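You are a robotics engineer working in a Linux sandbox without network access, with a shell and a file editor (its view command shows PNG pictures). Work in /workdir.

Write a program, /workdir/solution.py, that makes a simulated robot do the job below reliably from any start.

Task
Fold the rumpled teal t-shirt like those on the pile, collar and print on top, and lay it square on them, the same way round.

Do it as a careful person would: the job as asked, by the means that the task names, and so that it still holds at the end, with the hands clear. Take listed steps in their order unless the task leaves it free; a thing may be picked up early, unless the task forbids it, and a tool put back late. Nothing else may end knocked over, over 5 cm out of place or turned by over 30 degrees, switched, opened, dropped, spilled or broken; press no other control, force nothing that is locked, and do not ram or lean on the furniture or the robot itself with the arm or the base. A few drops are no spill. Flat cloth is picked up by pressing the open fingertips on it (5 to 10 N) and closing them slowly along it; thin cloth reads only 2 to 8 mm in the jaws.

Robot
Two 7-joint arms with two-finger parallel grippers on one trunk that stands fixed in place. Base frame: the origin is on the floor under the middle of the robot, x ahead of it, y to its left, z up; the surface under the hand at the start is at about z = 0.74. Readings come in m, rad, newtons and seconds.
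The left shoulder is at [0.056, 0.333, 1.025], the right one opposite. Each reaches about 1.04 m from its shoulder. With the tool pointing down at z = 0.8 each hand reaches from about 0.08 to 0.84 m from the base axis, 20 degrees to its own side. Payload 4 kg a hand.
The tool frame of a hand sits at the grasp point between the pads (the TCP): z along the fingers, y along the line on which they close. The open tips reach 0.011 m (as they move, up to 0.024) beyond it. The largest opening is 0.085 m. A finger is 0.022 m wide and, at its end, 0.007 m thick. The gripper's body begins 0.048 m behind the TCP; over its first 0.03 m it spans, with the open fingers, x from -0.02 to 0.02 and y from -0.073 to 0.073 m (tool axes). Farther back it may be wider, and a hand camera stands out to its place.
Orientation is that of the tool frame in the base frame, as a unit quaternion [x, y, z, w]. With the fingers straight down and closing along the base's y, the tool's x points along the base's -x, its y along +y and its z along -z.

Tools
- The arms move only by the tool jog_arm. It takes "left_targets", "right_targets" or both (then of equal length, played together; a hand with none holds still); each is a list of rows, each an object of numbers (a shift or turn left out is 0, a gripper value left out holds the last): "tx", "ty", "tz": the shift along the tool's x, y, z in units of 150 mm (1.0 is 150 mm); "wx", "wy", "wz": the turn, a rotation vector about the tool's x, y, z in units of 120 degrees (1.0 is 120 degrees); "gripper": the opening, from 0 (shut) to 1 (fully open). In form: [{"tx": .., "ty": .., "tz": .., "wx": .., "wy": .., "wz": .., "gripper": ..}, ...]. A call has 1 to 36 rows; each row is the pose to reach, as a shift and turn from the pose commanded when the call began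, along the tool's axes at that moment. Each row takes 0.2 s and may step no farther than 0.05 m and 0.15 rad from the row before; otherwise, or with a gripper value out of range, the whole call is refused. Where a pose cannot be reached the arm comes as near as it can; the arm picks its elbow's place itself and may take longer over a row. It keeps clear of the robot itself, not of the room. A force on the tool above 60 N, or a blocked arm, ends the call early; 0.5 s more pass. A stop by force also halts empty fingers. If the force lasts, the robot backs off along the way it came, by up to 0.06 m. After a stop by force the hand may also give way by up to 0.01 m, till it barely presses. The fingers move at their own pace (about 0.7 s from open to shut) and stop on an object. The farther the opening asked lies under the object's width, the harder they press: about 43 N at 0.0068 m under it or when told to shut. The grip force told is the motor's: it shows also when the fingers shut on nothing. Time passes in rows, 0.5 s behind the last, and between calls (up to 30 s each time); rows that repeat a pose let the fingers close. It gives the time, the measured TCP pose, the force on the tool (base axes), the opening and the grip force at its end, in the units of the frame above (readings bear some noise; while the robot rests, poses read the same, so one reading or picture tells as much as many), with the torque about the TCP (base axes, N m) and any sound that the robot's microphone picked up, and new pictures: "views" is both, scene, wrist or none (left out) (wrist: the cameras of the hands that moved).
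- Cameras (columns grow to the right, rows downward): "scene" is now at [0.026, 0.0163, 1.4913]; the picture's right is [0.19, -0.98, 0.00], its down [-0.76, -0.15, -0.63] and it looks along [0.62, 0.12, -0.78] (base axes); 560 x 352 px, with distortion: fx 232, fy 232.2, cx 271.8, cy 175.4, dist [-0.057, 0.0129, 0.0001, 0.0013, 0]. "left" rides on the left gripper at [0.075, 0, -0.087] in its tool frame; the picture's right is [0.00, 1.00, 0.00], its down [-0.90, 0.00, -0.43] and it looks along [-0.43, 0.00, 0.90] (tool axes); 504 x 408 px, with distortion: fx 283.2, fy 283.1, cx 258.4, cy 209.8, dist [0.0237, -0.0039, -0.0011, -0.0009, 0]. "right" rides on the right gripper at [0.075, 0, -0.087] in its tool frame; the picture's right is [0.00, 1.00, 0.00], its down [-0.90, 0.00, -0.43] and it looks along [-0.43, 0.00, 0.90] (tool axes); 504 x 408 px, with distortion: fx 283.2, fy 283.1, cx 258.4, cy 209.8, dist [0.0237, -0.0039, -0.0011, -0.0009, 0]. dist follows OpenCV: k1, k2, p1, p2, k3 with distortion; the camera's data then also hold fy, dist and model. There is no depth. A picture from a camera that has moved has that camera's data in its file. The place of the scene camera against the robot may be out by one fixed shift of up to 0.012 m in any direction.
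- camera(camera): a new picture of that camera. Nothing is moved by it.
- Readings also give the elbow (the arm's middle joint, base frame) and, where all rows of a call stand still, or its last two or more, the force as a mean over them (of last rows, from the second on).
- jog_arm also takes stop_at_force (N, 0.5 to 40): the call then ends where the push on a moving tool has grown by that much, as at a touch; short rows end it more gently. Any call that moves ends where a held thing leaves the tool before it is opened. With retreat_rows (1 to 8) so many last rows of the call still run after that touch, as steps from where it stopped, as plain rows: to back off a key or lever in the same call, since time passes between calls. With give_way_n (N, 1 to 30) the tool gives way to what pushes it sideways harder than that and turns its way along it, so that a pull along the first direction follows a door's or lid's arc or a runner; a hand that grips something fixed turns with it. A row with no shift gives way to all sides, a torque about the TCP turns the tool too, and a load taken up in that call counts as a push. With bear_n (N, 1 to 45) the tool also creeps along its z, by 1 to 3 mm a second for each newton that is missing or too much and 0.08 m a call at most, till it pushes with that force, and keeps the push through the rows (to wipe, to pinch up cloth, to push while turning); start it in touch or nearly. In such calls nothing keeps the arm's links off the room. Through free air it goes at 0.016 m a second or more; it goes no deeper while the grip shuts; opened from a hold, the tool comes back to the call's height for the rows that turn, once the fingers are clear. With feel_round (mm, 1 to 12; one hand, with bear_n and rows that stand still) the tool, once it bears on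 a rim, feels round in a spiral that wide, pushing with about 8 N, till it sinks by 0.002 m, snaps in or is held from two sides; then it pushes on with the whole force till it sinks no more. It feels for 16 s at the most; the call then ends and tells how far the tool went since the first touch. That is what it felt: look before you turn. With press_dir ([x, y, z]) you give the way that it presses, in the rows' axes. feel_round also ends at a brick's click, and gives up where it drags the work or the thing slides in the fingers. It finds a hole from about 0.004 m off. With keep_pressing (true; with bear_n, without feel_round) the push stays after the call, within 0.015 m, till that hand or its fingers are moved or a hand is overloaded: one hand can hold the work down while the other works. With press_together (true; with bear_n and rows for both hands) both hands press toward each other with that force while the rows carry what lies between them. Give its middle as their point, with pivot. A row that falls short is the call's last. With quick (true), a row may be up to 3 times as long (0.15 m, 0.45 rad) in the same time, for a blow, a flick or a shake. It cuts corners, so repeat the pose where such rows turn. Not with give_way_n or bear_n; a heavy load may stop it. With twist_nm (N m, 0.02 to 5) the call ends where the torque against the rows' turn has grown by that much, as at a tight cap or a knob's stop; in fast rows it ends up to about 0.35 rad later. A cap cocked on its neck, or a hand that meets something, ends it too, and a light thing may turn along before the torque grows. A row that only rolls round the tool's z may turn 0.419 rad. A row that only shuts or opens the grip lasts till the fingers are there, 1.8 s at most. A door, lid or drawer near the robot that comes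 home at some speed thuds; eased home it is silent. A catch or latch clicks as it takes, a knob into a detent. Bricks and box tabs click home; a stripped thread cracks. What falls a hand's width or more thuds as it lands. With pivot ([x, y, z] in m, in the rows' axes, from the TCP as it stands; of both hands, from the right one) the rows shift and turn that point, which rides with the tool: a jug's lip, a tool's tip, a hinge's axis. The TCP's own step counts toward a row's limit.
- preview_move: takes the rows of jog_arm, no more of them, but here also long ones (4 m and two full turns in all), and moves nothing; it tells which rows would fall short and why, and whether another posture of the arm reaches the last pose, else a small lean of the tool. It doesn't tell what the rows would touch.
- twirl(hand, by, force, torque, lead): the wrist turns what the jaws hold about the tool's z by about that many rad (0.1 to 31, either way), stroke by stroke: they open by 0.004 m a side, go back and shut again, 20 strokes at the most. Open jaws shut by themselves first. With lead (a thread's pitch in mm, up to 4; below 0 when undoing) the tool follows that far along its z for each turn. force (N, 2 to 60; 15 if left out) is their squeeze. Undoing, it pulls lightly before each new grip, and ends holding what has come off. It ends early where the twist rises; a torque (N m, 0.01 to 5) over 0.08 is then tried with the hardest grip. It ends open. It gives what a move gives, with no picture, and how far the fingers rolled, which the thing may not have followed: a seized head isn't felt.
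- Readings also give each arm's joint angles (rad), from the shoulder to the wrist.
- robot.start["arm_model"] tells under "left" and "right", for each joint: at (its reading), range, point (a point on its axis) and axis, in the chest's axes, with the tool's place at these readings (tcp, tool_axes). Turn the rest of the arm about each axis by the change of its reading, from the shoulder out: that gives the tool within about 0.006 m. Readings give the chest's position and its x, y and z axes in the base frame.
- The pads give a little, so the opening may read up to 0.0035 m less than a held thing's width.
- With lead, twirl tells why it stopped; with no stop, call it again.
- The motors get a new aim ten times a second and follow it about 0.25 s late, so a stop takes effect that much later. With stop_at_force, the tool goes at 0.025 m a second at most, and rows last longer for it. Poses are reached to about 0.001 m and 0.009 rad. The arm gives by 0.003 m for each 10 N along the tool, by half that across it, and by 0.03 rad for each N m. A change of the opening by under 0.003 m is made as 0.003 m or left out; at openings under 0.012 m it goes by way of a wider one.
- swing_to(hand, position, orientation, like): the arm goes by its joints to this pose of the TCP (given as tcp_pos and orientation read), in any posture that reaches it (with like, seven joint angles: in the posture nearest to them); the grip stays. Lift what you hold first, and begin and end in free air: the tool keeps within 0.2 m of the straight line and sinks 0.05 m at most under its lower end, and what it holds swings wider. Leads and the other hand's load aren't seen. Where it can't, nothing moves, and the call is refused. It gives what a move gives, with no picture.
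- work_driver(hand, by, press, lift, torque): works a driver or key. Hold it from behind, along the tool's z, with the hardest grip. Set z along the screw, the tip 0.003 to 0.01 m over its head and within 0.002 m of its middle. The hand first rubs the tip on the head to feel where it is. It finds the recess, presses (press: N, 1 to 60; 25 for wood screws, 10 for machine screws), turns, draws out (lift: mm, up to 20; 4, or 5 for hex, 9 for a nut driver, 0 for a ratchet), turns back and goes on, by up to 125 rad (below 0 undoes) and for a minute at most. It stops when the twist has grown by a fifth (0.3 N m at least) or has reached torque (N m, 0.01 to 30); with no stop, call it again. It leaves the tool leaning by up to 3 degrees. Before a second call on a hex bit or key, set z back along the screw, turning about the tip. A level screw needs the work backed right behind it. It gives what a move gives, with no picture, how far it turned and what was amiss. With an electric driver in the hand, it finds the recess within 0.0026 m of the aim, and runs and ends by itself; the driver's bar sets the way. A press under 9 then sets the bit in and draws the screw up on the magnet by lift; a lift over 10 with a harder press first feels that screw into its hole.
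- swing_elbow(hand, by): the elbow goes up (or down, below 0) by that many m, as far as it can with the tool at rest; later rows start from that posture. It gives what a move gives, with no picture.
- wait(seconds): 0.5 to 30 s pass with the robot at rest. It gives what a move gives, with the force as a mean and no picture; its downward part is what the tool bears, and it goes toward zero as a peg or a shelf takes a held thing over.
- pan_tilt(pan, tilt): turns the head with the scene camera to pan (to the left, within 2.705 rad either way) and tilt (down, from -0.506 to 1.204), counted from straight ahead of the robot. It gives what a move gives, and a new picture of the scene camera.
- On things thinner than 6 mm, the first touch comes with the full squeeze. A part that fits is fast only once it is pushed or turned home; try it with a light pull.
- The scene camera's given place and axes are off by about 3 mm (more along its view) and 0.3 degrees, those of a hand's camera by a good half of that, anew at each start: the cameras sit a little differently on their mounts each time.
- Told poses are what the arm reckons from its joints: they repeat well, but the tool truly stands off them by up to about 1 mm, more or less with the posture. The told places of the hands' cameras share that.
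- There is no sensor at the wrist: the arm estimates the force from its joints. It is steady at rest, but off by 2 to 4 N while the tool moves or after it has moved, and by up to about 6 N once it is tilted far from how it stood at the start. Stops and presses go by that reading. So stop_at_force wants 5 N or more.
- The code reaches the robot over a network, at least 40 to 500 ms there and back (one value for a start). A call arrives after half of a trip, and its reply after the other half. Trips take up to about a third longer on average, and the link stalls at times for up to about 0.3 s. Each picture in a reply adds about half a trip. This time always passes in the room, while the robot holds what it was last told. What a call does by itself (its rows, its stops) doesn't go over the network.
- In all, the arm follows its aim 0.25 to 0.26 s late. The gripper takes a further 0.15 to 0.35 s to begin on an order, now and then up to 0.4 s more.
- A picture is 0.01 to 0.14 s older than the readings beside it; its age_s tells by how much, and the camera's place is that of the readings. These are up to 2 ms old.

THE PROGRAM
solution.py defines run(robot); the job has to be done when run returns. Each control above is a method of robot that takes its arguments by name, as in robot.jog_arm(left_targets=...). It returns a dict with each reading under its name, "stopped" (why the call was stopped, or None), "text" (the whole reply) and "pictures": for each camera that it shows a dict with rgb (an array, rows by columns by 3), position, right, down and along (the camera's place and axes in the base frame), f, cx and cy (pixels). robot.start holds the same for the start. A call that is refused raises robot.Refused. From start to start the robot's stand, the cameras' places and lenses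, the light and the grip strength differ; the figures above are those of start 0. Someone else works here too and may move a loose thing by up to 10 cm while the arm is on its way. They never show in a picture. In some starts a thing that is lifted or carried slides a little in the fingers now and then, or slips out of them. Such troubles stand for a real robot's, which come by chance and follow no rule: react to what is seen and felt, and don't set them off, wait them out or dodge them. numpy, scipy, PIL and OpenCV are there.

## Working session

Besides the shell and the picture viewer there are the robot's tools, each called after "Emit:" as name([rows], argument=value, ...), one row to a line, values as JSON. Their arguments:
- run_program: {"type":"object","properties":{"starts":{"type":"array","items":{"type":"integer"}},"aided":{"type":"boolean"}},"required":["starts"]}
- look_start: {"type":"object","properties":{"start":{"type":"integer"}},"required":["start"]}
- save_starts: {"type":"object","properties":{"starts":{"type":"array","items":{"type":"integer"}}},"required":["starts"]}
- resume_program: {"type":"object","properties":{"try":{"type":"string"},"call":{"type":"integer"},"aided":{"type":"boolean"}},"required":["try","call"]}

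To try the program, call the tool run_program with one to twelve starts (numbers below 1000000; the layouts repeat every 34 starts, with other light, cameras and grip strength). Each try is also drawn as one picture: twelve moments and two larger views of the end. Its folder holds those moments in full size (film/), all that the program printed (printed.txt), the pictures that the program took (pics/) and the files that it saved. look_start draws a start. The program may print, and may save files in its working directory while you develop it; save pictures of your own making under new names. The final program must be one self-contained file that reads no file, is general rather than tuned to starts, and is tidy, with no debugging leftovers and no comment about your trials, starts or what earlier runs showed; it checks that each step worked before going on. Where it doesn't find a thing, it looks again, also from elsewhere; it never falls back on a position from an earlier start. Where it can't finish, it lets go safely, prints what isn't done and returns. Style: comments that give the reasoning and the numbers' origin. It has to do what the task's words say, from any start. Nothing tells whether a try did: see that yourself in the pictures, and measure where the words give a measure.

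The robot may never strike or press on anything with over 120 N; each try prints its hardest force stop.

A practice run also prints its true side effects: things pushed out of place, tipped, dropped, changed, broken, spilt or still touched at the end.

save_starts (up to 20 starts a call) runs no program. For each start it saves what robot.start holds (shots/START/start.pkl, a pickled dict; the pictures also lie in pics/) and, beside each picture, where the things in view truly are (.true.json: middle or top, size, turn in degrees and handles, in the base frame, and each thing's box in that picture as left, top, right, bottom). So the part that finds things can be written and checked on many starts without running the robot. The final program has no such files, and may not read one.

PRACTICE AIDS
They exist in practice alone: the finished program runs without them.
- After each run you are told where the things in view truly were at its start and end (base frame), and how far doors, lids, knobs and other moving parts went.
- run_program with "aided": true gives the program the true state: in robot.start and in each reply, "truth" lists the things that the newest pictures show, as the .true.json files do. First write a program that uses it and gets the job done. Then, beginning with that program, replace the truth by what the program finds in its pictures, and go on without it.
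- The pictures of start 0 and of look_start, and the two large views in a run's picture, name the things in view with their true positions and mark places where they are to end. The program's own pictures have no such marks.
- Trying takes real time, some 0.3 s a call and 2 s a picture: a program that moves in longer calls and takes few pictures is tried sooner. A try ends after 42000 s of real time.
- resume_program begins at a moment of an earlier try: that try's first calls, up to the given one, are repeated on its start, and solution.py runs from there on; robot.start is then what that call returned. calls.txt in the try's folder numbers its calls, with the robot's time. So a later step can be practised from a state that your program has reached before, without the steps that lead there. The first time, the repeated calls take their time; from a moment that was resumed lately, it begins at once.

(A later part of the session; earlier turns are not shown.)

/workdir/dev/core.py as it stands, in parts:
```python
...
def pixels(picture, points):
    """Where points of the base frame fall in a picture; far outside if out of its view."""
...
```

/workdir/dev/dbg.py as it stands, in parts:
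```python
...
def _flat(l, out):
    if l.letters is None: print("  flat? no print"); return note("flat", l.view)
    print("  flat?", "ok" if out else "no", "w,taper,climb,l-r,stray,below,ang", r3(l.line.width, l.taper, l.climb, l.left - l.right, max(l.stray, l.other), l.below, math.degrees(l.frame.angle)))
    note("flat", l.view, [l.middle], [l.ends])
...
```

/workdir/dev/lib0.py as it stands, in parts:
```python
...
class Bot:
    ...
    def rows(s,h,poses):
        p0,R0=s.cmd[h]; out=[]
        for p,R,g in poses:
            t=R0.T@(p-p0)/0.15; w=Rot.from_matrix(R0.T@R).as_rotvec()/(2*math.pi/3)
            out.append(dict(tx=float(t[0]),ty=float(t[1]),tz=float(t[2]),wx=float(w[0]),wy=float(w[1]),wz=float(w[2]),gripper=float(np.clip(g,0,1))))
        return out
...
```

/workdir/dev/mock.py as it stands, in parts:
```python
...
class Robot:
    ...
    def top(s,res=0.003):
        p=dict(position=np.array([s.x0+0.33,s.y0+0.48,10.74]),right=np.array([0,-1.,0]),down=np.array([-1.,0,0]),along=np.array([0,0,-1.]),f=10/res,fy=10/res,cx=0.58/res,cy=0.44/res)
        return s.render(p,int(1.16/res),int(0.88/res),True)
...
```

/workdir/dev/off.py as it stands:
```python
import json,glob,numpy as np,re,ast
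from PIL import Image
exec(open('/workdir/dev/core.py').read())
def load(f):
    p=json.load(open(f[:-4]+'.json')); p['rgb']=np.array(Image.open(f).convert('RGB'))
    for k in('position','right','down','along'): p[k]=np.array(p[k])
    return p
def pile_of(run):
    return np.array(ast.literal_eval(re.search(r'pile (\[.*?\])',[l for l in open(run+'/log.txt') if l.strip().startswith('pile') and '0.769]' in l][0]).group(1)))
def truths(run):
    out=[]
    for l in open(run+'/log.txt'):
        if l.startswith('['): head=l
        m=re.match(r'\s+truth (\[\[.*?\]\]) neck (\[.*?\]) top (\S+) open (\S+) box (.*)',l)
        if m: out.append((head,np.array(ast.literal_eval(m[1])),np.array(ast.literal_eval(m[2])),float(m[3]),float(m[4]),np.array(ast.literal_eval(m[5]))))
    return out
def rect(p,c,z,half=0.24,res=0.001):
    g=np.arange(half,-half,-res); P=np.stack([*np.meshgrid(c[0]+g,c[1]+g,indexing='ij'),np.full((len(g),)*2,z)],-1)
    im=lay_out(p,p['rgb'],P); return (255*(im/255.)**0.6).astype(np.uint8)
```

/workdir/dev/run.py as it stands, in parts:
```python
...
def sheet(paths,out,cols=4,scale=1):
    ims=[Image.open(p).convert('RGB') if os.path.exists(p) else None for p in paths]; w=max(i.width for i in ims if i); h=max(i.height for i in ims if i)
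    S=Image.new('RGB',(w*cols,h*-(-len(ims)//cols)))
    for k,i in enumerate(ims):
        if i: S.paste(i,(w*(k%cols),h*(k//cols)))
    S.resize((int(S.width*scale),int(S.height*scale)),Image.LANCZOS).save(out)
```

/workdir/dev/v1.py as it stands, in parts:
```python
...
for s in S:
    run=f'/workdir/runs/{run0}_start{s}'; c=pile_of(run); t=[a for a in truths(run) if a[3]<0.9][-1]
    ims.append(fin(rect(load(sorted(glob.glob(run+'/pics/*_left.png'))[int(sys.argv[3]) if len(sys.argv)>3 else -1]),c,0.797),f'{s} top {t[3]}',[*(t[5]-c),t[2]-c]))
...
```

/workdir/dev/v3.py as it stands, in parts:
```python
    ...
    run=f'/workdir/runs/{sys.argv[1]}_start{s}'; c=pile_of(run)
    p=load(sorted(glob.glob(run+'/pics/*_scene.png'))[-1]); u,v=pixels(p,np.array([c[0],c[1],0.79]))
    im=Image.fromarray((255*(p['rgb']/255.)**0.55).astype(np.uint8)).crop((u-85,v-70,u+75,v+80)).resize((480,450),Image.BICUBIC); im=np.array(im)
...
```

```bash
for k in 0 1 2 3; do echo "-- $k"; cut -c1-170 /tmp/m/g$k/printed.txt; done
```

```text
-- 0
{'mock': 1, 'nonew': 900, 'redo': 0, 'until': 'shaken'}
table [0.74, 0.2, -0.365] pile [0.78, 0.404, 0.465, 0.0, 0.359, 0.281, 0.158, 873.0]
  shoulders? no collar,below,climb,wide [0.177, 0.195, -0.3, 0.105]
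  grip [3.0]
  grip [3.0]
  span 0.6
  !!MOCK 76.8 overstretched by 0.165
  grip [3.0]
  apart 0.374
both 79 115
  !!MOCK 79.0 overstretched by 0.181
  !!MOCK 83.0 overstretched by 0.160
  !!MOCK 83.8 overstretched by 0.170
  span 0.31
  !!MOCK 84.6 overstretched by 0.140
  !!MOCK 86.3 overstretched by 0.140
  !!MOCK 91.1 overstretched by 0.137
spread 95 143
  shoulders? no collar,below,climb,wide [0.106, 0.499, -0.098]
  grip [3.0]
  grip [3.0]
  span 0.49
  grip [3.0]
  span 0.51
  !!MOCK 153.3 arms close together (np.float64(0.014853358605905677), 3, 2)
  !!MOCK 154.5 arms close together (np.float64(-0.03997008811491554), 2, 1)
  !!MOCK 162.0 arms close together (np.float64(0.01485335860590594), 3, 2)
  !!MOCK 163.3 arms close together (np.float64(-0.03996990759145283), 2, 1)
  !!MOCK 170.8 arms close together (np.float64(0.014853358605906218), 3, 2)
UPSET 172 Missed('there is no cloth where a corner should be') ['spread', 'take_hem', 'take_corner', 'tip_of', 'solid_points']
  !!MOCK 172.1 arms close together (np.float64(-0.039969723232188066), 2, 1)
  !!MOCK 174.2 arms close together (np.float64(-0.06620081055793592), 2, 1)
  shoulders? no print
  grip [3.0]
  grip [3.0]
  span 0.47
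  !!MOCK 219.6 overstretched by 0.103
  grip [3.0]
  apart 0.303
both 222 459
  !!MOCK 221.8 overstretched by 0.118
  !!MOCK 225.6 overstretched by 0.110
  !!MOCK 226.3 overstretched by 0.119
  span 0.269
  !!MOCK 227.1 overstretched by 0.090
  !!MOCK 228.9 overstretched by 0.089
  !!MOCK 233.7 overstretched by 0.084
spread 237 493
  shoulders? no print
  grip [3.0]
  grip [3.0]
  span 0.457
  grip [3.0]
  apart 0.363
both 288 587
  span 0.339
spread 305 620
  shoulders? no print
  grip [3.0]
  grip [3.0]
  span 0.43
  grip [3.0]
  span 0.401
  grip [3.0]
  apart 0.344
both 365 737
  span 0.39
spread 383 762
  shoulders? no collar,below,climb,wide [0.232, 0.165, 0.3]
  grip [3.0]
  grip [3.0]
  span 0.503
  grip [3.0]
  span 0.42
  grip [3.0]
  span 0.49
  !!MOCK 462.0 arms close together (np.float64(0.0084766198605042), 3, 5)
  !!MOCK 463.2 arms close together (np.float64(-0.010414531243183006), 2, 5)
  grip [3.0]
  apart 0.181
both 466 938
  !!MOCK 466.2 arms close together (np.float64(-0.009879632338617321), 2, 5)
  span 0.112
  !!MOCK 475.6 arms close together (np.float64(0.009710918257274284), 3, 3)
  !!MOCK 478.3 arms close together (np.float64(0.0063397890740895385), 3, 3)
spread 482 969
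  shoulders? no print
limit
END clock 483 active 408 real 970
-- 1
{'mock': 1, 'nonew': 900, 'redo': 0, 'until': 'shaken'}
table [0.74, 0.248, -0.375] pile [0.78, 0.455, 0.465, 0.0, 0.356, 0.281, 0.155, 877.0]
  shoulders? no print
  grip [3.0]
  grip [3.0]
  span 0.63
  grip [3.0]
  apart 0.375
both 78 115
  span 0.36
spread 96 151
  shoulders? ok collar,below,climb,wide [0.195, 0.429, -0.023, 0.165, 0.165]
  shoulders? ok collar,below,climb,wide [0.195, 0.421, -0.027, 0.165, 0.165]
  grip [3.0, 3.0]
  span 0.31
shaken 119 196
  flat? no w,taper,climb,l-r,stray,below,ang [0.445, 0.05, 0.004, -0.0, 0.002, 0.131, 1.432]
END clock 124 active 73 real 198
-- 2
{'mock': 1, 'nonew': 900, 'redo': 0, 'until': 'shaken'}
table [0.74, 0.298, -0.27] pile [0.78, 0.505, 0.565, 0.0, 0.356, 0.281, 0.156, 869.0]
  shoulders? no print
  grip [3.0]
  grip [3.0]
  span 0.63
  grip [3.0]
  apart 0.348
both 80 128
  !!MOCK 83.6 overstretched by 0.063
  !!MOCK 84.2 overstretched by 0.063
  !!MOCK 85.0 overstretched by 0.073
  span 0.306
spread 97 157
  shoulders? ok collar,below,climb,wide [0.168, 0.449, 0.187, 0.165, 0.165]
  shoulders? no collar,below,climb,wide [0.168, 0.19, 0.103, 0.165, 0.165]
  grip [3.0]
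  grip [3.0]
  span 0.6
  !!MOCK 145.1 overstretched by 0.110
  grip [3.0]
  apart 0.327
both 147 245
  !!MOCK 147.3 overstretched by 0.121
  !!MOCK 151.3 overstretched by 0.126
  !!MOCK 152.1 overstretched by 0.136
  span 0.277
  !!MOCK 152.9 overstretched by 0.107
  !!MOCK 154.8 overstretched by 0.111
  !!MOCK 159.4 overstretched by 0.105
spread 164 275
  shoulders? no collar,below,climb,wide [0.107, 0.438, 0.3, 0.135, 0.165]
  grip [3.0]
  grip [3.0]
  span 0.55
  grip [3.0]
  span 0.48
  grip [3.0]
  apart 0.291
both 237 407
  span 0.246
spread 254 434
  shoulders? ok collar,below,climb,wide [0.122, 0.421, -0.135, 0.135, 0.165]
  shoulders? ok collar,below,climb,wide [0.119, 0.255, -0.127, 0.105, 0.165]
  grip [3.0, 3.0]
  span 0.251
shaken 280 470
  flat? no print
END clock 285 active 207 real 472
-- 3
{'mock': 1, 'nonew': 900, 'redo': 0, 'until': 'shaken'}
table [0.74, 0.298, -0.37] pile [0.78, 0.504, 0.465, 0.0, 0.359, 0.281, 0.157, 892.0]
  shoulders? no print
  grip [3.0]
  grip [3.0]
  span 0.489
  grip [3.0]
  apart 0.375
both 77 93
  span 0.31
spread 94 118
  shoulders? ok collar,below,climb,wide [0.161, 0.421, 0.205, 0.165, 0.165]
  shoulders? no collar,below,climb,wide [0.137, 0.236, -0.081, 0.115, 0.165]
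  grip [3.0]
  grip [3.0]
  span 0.66
  grip [3.0]
  apart 0.354
both 144 215
  span 0.31
spread 161 249
  shoulders? ok collar,below,climb,wide [0.157, 0.45, 0.136, 0.165, 0.165]
  shoulders? no collar,below,climb,wide [0.161, 0.216, -0.076, 0.12, 0.165]
  grip [3.0]
  grip [3.0]
  span 0.59
  grip [3.0]
  span 0.64
  grip [3.0]
  span 0.57
  grip [3.0]
  apart 0.283
both 256 425
  span 0.217
spread 273 457
  shoulders? no collar,below,climb,wide [0.157, 0.383, 0.3]
  grip [3.0]
  grip [3.0]
  span 0.54
```

```bash
kill -- -$(cat /tmp/bash_jobs.1000/6e7436351541/pid); cd /workdir/dev; python - <<'E'
from run import *
import glob
f=sorted(glob.glob('/tmp/m/g1/n*_shoulders.png'))[-2:]+sorted(glob.glob('/tmp/m/g1/n*_flat.png'))[-1:]+['/tmp/m/g1/top.png']
sheet(f,'t1.png',4,1)
a=Image.open('t1.png'); b=Image.open('/tmp/m/g1/film.png').crop((0,660,2080,1100)); S=Image.new('RGB',(2080,a.height+440)); S.paste(a,(0,0)); S.paste(b,(0,a.height)); S.save('t.png')
E
```

```text
(no output)
```

View /workdir/dev/t.png

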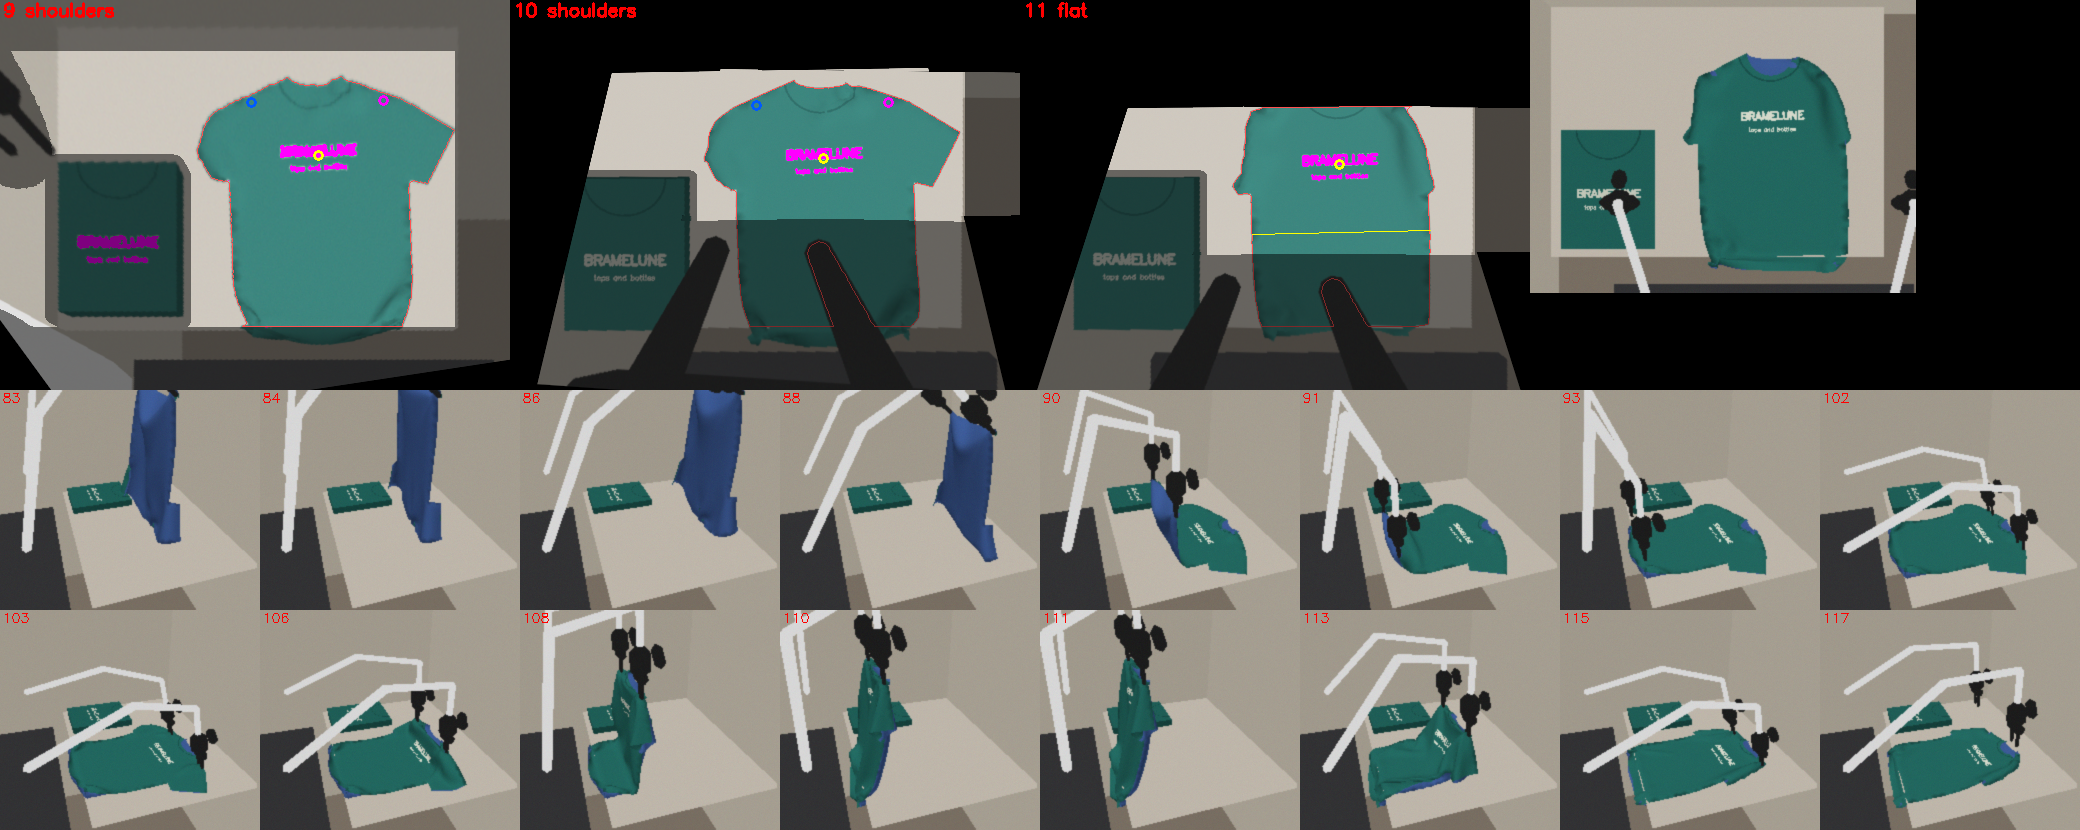

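```bash
cd /workdir/dev; cat > v7.py <<'E'
from off import *
import sys
# scene pictures during the hem stage, with the true corners (hem: red, sleeves: orange, neck: white)
def frames(run):
    out=[]; calls=[l for l in open(run+'/log.txt')]
    T=truths(run); F=sorted(glob.glob(run+'/pics/*_scene.png'))
    return T,F
run0=sys.argv[1]; rows=[]
for s in sys.argv[2].split(','):
    run=f'/workdir/runs/{run0}_start{s}'; T,F=frames(run); T=T[len(T)-len(F):] if len(T)>=len(F) else T
    print(s,len(T),len(F))
    ims=[]
    for k in eval(sys.argv[3]):
        if k>=min(len(F),len(T)): ims.append(np.zeros((330,320,3),np.uint8)); continue
        p=load(F[k]); im=(255*(p['rgb']/255.)**0.6).astype(np.uint8); im=cv2.resize(im,None,fx=1.25,fy=1.25,interpolation=cv2.INTER_CUBIC)
        for q,c in zip([*T[k][1],T[k][2]],[(255,0,0)]*2+[(255,160,0)]*2+[(255,255,255)]):
            cv2.circle(im,tuple(int(a*1.25) for a in pixels(p,q)),3,c,-1)
        im=np.ascontiguousarray(im[70:400,230:550]); cv2.putText(im,f'{s} #{k} {T[k][0].split("|")[0]}',(3,16),0,0.5,(255,0,0),2); ims.append(im)
    rows.append(np.hstack(ims))
Image.fromarray(np.vstack(rows)).save('t.png')
E
python v7.py 013 26,29,31,30,14,32 "[13,14,17,19,20,22]"; grep -c "^\[" ../runs/013_start29/log.txt; grep "^\[\|^==" ../runs/013_start29/log.txt | cut -c1-120 | head -60
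```

```text
26 32 32
29 48 48
31 33 33
30 35 35
14 35 35
32 35 35
50
[8.7|24] L[0.48, 0.3, 1.02] F[0, 0, 0] o85.3 R[0.504, -0.204, 1.044] F[0, 0, 0] o85.3 
[17.1|50] L[0.48, 0.3, 1.02] F[0, 0, -1] o85.3 R[0.48, -0.3, 1.02] F[-2, 1, -1] o85.3 
[18.4|55] L[0.48, 0.3, 1.02] F[0, 0, -1] o85.3 R[0.48, -0.3, 1.02] F[-2, 1, -1] o85.3 
[20.7|63] L[0.7, 0.2, 1.2] F[1, 0, 0] o45.2 R[0.42, -0.42, 1.04] F[-2, 0, 0] o44.8 
[23.7|72] L[0.7, 0.2, 1.2] F[1, 0, 0] o45.2 R[0.337, -0.283, 0.76] F[-2, 1, 1] o44.8 
[25.7|79] L[0.7, 0.2, 1.2] F[1, 0, -1] o45.2 R[0.337, -0.283, 0.74] F[-2, 0, 2] o45.2 stopped in row 6 (right hand): the
[27.1|84] L[0.7, 0.2, 1.2] F[1, 0, 0] o45.2 R[0.337, -0.283, 0.84] F[-2, 1, 2] o44.8 
[29.5|95] L[0.388, 0.286, 1.199] F[1, 1, 0] o0.0 R[0.42, -0.42, 1.04] F[-1, -1, 2] o44.8 
[32.1|107] L[0.38, 0.463, 1.199] F[0, 0, -1] o0.0 R[0.42, -0.419, 1.04] F[-2, 0, 1] o44.8 
[36.5|128] L[0.356, 0.506, 1.199] F[1, -1, -1] o0.0 R[0.42, -0.419, 1.04] F[-2, 0, 1] o44.8 
[40.1|143] L[0.42, 0.419, 1.039] F[1, 1, 0] o45.6 R[0.42, -0.419, 1.04] F[-2, -1, 0] o44.8 
[44.7|162] L[0.42, 0.419, 1.039] F[1, 0, 0] o45.6 R[0.295, 0.02, 0.954] F[-2, -1, 3] o44.8 
[46.9|172] L[0.419, 0.419, 1.039] F[0, 1, 0] o45.6 R[0.297, 0.022, 0.863] F[-1, -1, -1] o44.8 
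[48.8|246] L[0.42, 0.419, 1.039] F[1, 1, -1] o45.6 R[0.348, 0.024, 0.749] F[-1, -1, 4] o45.2 
[52.5|627] L[0.419, 0.419, 1.039] F[0, 1, 0] o45.6 R[0.349, 0.025, 0.749] F[-2, 2, 8] o7.6 
[60.1|1121] L[0.419, 0.419, 1.039] F[1, 0, -1] o45.6 R[0.55, -0.307, 1.028] F[-1, -1, 0] o5.2 
[63.6|1293] L[0.56, 0.002, 0.91] F[1, 0, 0] o45.6 R[0.55, -0.307, 1.028] F[-3, 0, 0] o5.2 
[65.4|1387] L[0.555, 0.009, 0.748] F[0, 1, 0] o45.6 R[0.55, -0.307, 1.028] F[-3, 0, 0] o5.2 
[68.6|1567] L[0.555, 0.009, 0.745] F[0, 0, 7] o6.8 R[0.55, -0.307, 1.028] F[-2, 1, -1] o5.2 
[72.4|1775] L[0.784, 0.024, 1.214] F[1, 0, -2] o6.0 R[0.677, -0.385, 1.218] F[2, -1, -2] o5.2 
[76.4|1967] L[0.799, 0.079, 1.215] F[0, -3, -2] o6.0 R[0.661, -0.443, 1.219] F[2, 1, -3] o5.2 stopped in row 15 (left ha
[77.5|2018] L[0.799, 0.069, 1.218] F[1, 0, -3] o4.8 R[0.665, -0.43, 1.22] F[0, -1, 0] o5.2 
[81.6|2207] L[0.336, 0.194, 0.798] F[0, 0, -1] o4.8 R[0.201, -0.306, 0.8] F[0, 2, 1] o5.2 
[85.5|2434] L[0.421, 0.424, 1.04] F[0, 0, -1] o45.2 R[0.201, -0.306, 0.8] F[-2, 2, 1] o5.2 
[88.8|2619] L[0.477, 0.139, 0.908] F[0, 0, -2] o45.2 R[0.201, -0.306, 0.8] F[-1, 1, 1] o5.2 
[91.4|2767] L[0.485, 0.14, 0.746] F[1, 0, 0] o45.2 R[0.201, -0.306, 0.8] F[-1, 0, 1] o5.2 
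[94.5|2970] L[0.488, 0.138, 0.742] F[1, -2, 9] o3.6 R[0.201, -0.306, 0.8] F[-1, 0, 1] o5.2 
[99.5|3273] L[0.789, 0.033, 1.211] F[0, 0, -2] o3.2 R[0.675, -0.396, 1.217] F[-2, -2, -2] o5.2 
[104.4|3600] L[0.809, 0.114, 1.21] F[-1, -3, -1] o3.2 R[0.652, -0.478, 1.219] F[2, 3, 0] o5.2 stopped in row 20 (right h
[105.5|3678] L[0.807, 0.102, 1.22] F[0, 0, -2] o3.2 R[0.657, -0.465, 1.219] F[0, -1, -2] o5.2 
[109.7|3960] L[0.344, 0.228, 0.8] F[2, -2, 0] o3.2 R[0.191, -0.344, 0.798] F[-3, 2, 2] o5.2 
[114.3|4227] L[0.421, 0.422, 1.044] F[1, 0, -1] o45.2 R[0.191, -0.344, 0.798] F[-2, 2, 2] o5.2 
[118.0|4413] L[0.454, 0.048, 0.91] F[1, 0, 0] o45.2 R[0.191, -0.344, 0.798] F[-1, 0, 2] o5.2 
[120.5|4587] L[0.46, 0.042, 0.747] F[1, 1, -1] o45.2 R[0.191, -0.344, 0.798] F[1, 1, 2] o5.2 
[123.8|4762] L[0.462, 0.042, 0.743] F[1, 1, 7] o4.4 R[0.191, -0.344, 0.798] F[1, 1, 2] o5.2 
[128.7|5131] L[0.788, 0.03, 1.214] F[1, 0, -2] o4.4 R[0.675, -0.397, 1.219] F[1, -2, 0] o5.2 
[132.2|5426] L[0.801, 0.076, 1.215] F[1, -4, -2] o4.4 R[0.661, -0.443, 1.22] F[1, 3, -2] o5.2 stopped in row 13 (right h
[133.1|5491] L[0.798, 0.067, 1.218] F[2, -1, -2] o4.4 R[0.667, -0.429, 1.219] F[0, -1, -1] o5.2 
[137.2|5702] L[0.333, 0.192, 0.8] F[1, 0, -1] o4.4 R[0.202, -0.304, 0.8] F[-2, 3, 0] o5.2 
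[141.2|5842] L[0.333, 0.192, 0.8] F[1, 1, -1] o4.4 R[0.419, -0.422, 1.04] F[-1, -1, 0] o45.2 
[145.0|5966] L[0.333, 0.192, 0.8] F[1, 1, -2] o4.4 R[0.43, 0.123, 0.907] F[-3, 0, 1] o45.2 
[146.9|6027] L[0.333, 0.192, 0.8] F[1, 1, -1] o4.4 R[0.445, 0.119, 0.747] F[-1, 1, 1] o45.2 
[150.1|6175] L[0.333, 0.192, 0.8] F[1, 1, 0] o4.4 R[0.447, 0.122, 0.742] F[-3, 0, 7] o5.2 
== both
[154.5|6414] L[0.622, 0.054, 1.448] F[1, -1, -4] o4.4 R[0.621, -0.085, 1.445] F[1, -2, -2] o5.2 
[156.2|6474] L[0.621, 0.064, 1.447] F[0, -2, -2] o4.4 R[0.62, -0.096, 1.445] F[2, 0, -2] o5.2 stopped in row 5 (right ha
[157.2|6511] L[0.621, 0.049, 1.451] F[0, 1, -2] o4.4 R[0.621, -0.085, 1.448] F[0, -4, -4] o4.8 
[159.7|6592] L[0.868, 0.051, 1.451] F[0, 1, -3] o4.4 R[0.868, -0.085, 1.448] F[1, -4, -2] o4.8 
[165.3|6818] L[0.251, 0.048, 0.813] F[2, 0, 0] o4.4 R[0.25, -0.087, 0.813] F[-1, -1, 0] o4.8 
[170.5|6974] L[0.417, 0.421, 1.042] F[1, 0, -1] o45.2 R[0.418, -0.423, 1.043] F[-2, 1, -1] o44.0 
== spread
[172.3|7025] L[0.418, 0.421, 1.042] F[1, 0, -1] o45.2 R[0.418, -0.424, 1.043] F[0, 1, 0] o44.0 
```

View /workdir/dev/t.png

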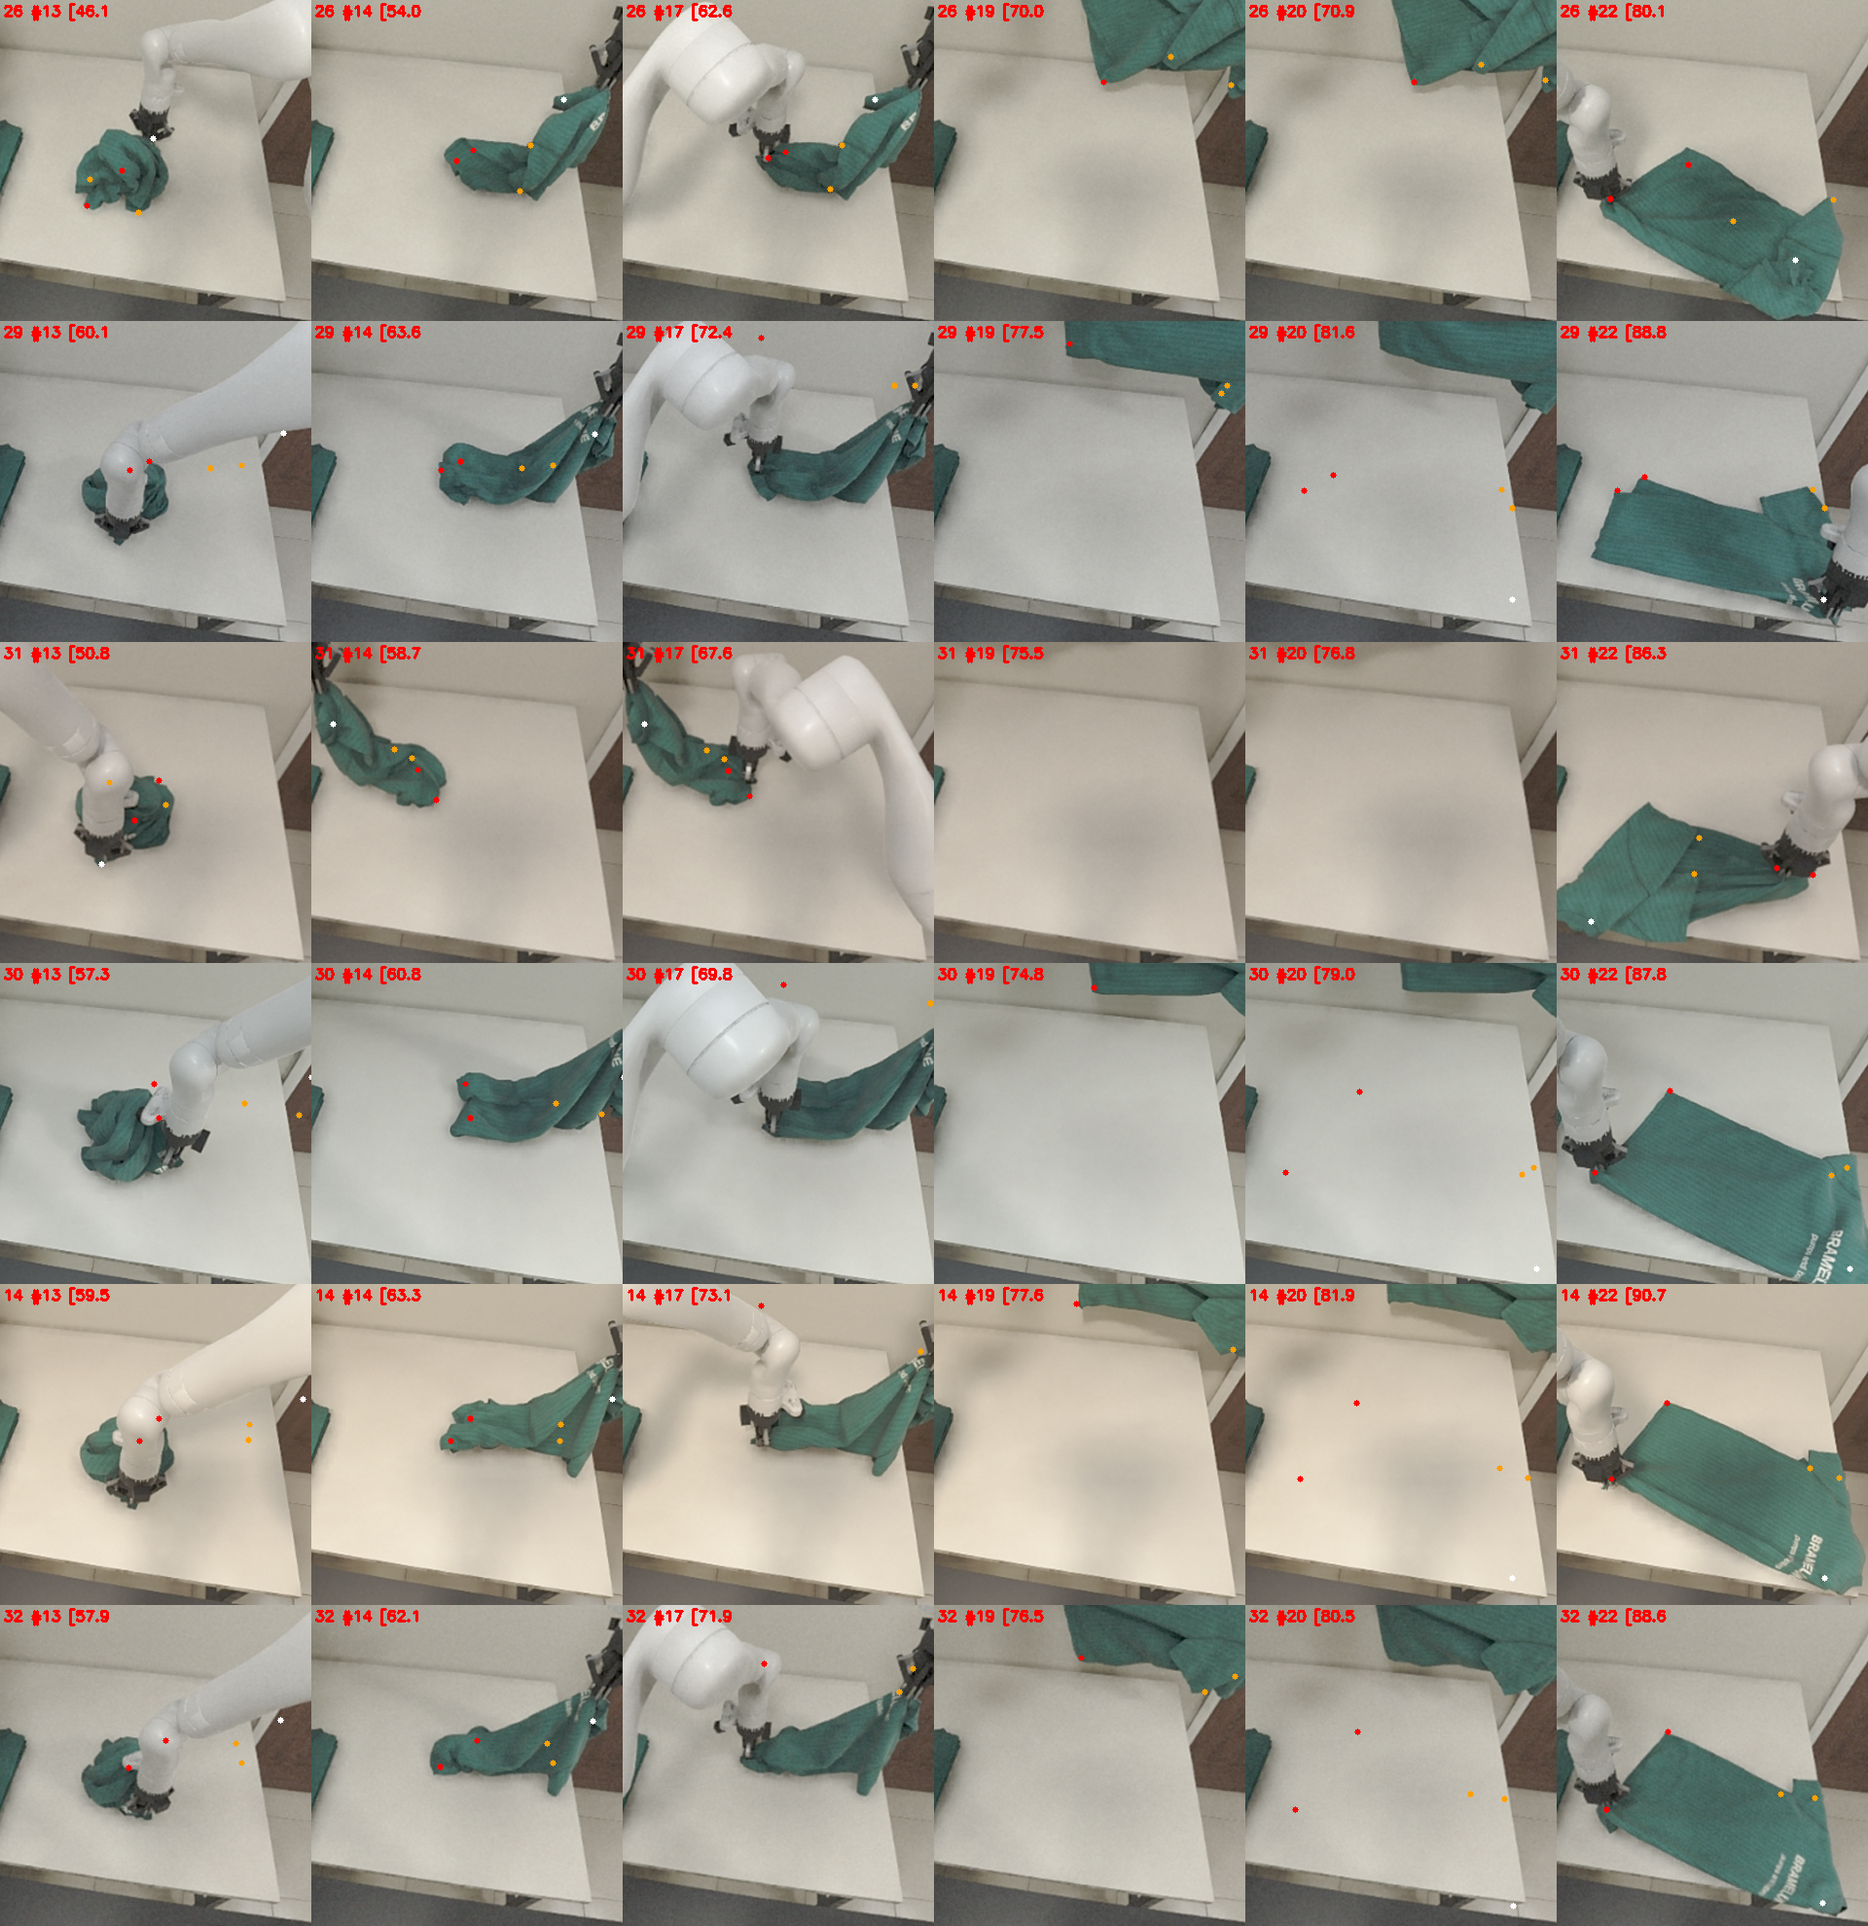

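```bash
cd /workdir/dev; cat > v8.py <<'E'
from off import *
import sys
run=f'/workdir/runs/{sys.argv[1]}_start{sys.argv[2]}'; F=sorted(glob.glob(run+'/pics/*_scene.png')); ims=[]
for k in eval(sys.argv[3]):
    if k>=len(F): break
    p=load(F[k]); im=np.ascontiguousarray((255*(p['rgb']/255.)**0.6).astype(np.uint8)[:,100:500]); cv2.putText(im,f'#{k}',(3,16),0,0.5,(255,0,0),2); ims.append(im)
ims+=[ims[0]*0]*(-len(ims)%5)
Image.fromarray(np.vstack([np.hstack(ims[i:i+5]) for i in range(0,len(ims),5)])).save('t.png')
E
python v8.py 013 29 "[18,20,21,22,25,26,28,29,30,33,34,36,37,38,41,43,44,45,46,47]"; grep "truth\|^\[" ../runs/013_start29/log.txt | awk '/^\[/{h=$1} /truth/{print h, $0}' | cut -c1-150 | sed -n '18,36p'
```

```text
[65.4|1387]       truth [[0.589, -0.031, 0.742], [0.549, 0.023, 0.742], [0.585, -0.209, 0.749], [0.613, -0.302, 0.741]] neck [0.535, -0.309, 0.972] to
[68.6|1567]       truth [[0.585, -0.03, 0.742], [0.553, 0.024, 0.741], [0.59, -0.206, 0.75], [0.613, -0.302, 0.741]] neck [0.535, -0.309, 0.972] top 1
[72.4|1775]       truth [[0.829, 0.083, 1.099], [0.844, 0.043, 0.98], [0.756, -0.338, 0.928], [0.779, -0.4, 0.921]] neck [0.676, -0.386, 1.162] top 1.
[76.4|1967]       truth [[0.82, 0.103, 1.079], [0.796, 0.056, 0.971], [0.726, -0.375, 0.928], [0.766, -0.39, 0.929]] neck [0.662, -0.452, 1.16] top 1.
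[77.5|2018]       truth [[0.835, 0.099, 1.085], [0.824, 0.049, 0.973], [0.733, -0.376, 0.926], [0.772, -0.398, 0.926]] neck [0.667, -0.44, 1.161] top 
[81.6|2207]       truth [[0.448, 0.211, 0.742], [0.509, 0.141, 0.744], [0.47, -0.352, 0.757], [0.53, -0.333, 0.748]] neck [0.234, -0.323, 0.747] top 0
[85.5|2434]       truth [[0.449, 0.207, 0.742], [0.505, 0.139, 0.744], [0.47, -0.352, 0.757], [0.53, -0.333, 0.748]] neck [0.234, -0.323, 0.747] top 0
[88.8|2619]       truth [[0.449, 0.207, 0.742], [0.505, 0.139, 0.744], [0.47, -0.352, 0.757], [0.53, -0.333, 0.748]] neck [0.234, -0.323, 0.747] top 0
[91.4|2767]       truth [[0.449, 0.207, 0.742], [0.504, 0.138, 0.743], [0.47, -0.352, 0.757], [0.53, -0.333, 0.748]] neck [0.234, -0.323, 0.747] top 0
[94.5|2970]       truth [[0.459, 0.201, 0.742], [0.503, 0.146, 0.744], [0.47, -0.352, 0.757], [0.53, -0.333, 0.748]] neck [0.234, -0.323, 0.747] top 0
[99.5|3273]       truth [[0.805, 0.076, 1.051], [0.8, 0.034, 1.223], [0.756, -0.363, 0.926], [0.811, -0.363, 0.933]] neck [0.7, -0.412, 1.153] top 1.2
[104.4|3600]       truth [[0.758, -0.006, 1.057], [0.821, 0.114, 1.223], [0.727, -0.327, 0.963], [0.771, -0.327, 0.968]] neck [0.671, -0.492, 1.154] t
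[105.5|3678]       truth [[0.757, 0.002, 1.04], [0.818, 0.103, 1.233], [0.73, -0.338, 0.95], [0.773, -0.332, 0.958]] neck [0.675, -0.48, 1.154] top 1.
[109.7|3960]       truth [[0.402, 0.132, 0.751], [0.361, 0.228, 0.803], [0.456, -0.247, 0.741], [0.5, -0.247, 0.745]] neck [0.215, -0.369, 0.722] top 
[114.3|4227]       truth [[0.391, 0.117, 0.753], [0.362, 0.193, 0.742], [0.455, -0.248, 0.741], [0.499, -0.247, 0.744]] neck [0.214, -0.369, 0.722] to
[118.0|4413]       truth [[0.391, 0.117, 0.753], [0.362, 0.193, 0.742], [0.455, -0.248, 0.741], [0.499, -0.247, 0.744]] neck [0.214, -0.369, 0.722] to
[120.5|4587]       truth [[0.391, 0.118, 0.753], [0.362, 0.193, 0.742], [0.455, -0.248, 0.741], [0.499, -0.247, 0.744]] neck [0.214, -0.369, 0.722] to
[123.8|4762]       truth [[0.402, 0.107, 0.748], [0.371, 0.19, 0.742], [0.455, -0.248, 0.741], [0.499, -0.247, 0.744]] neck [0.214, -0.369, 0.722] top
[128.7|5131]       truth [[0.841, 0.068, 1.054], [0.81, 0.082, 0.989], [0.771, -0.282, 0.956], [0.803, -0.262, 0.966]] neck [0.706, -0.415, 1.154] top
```

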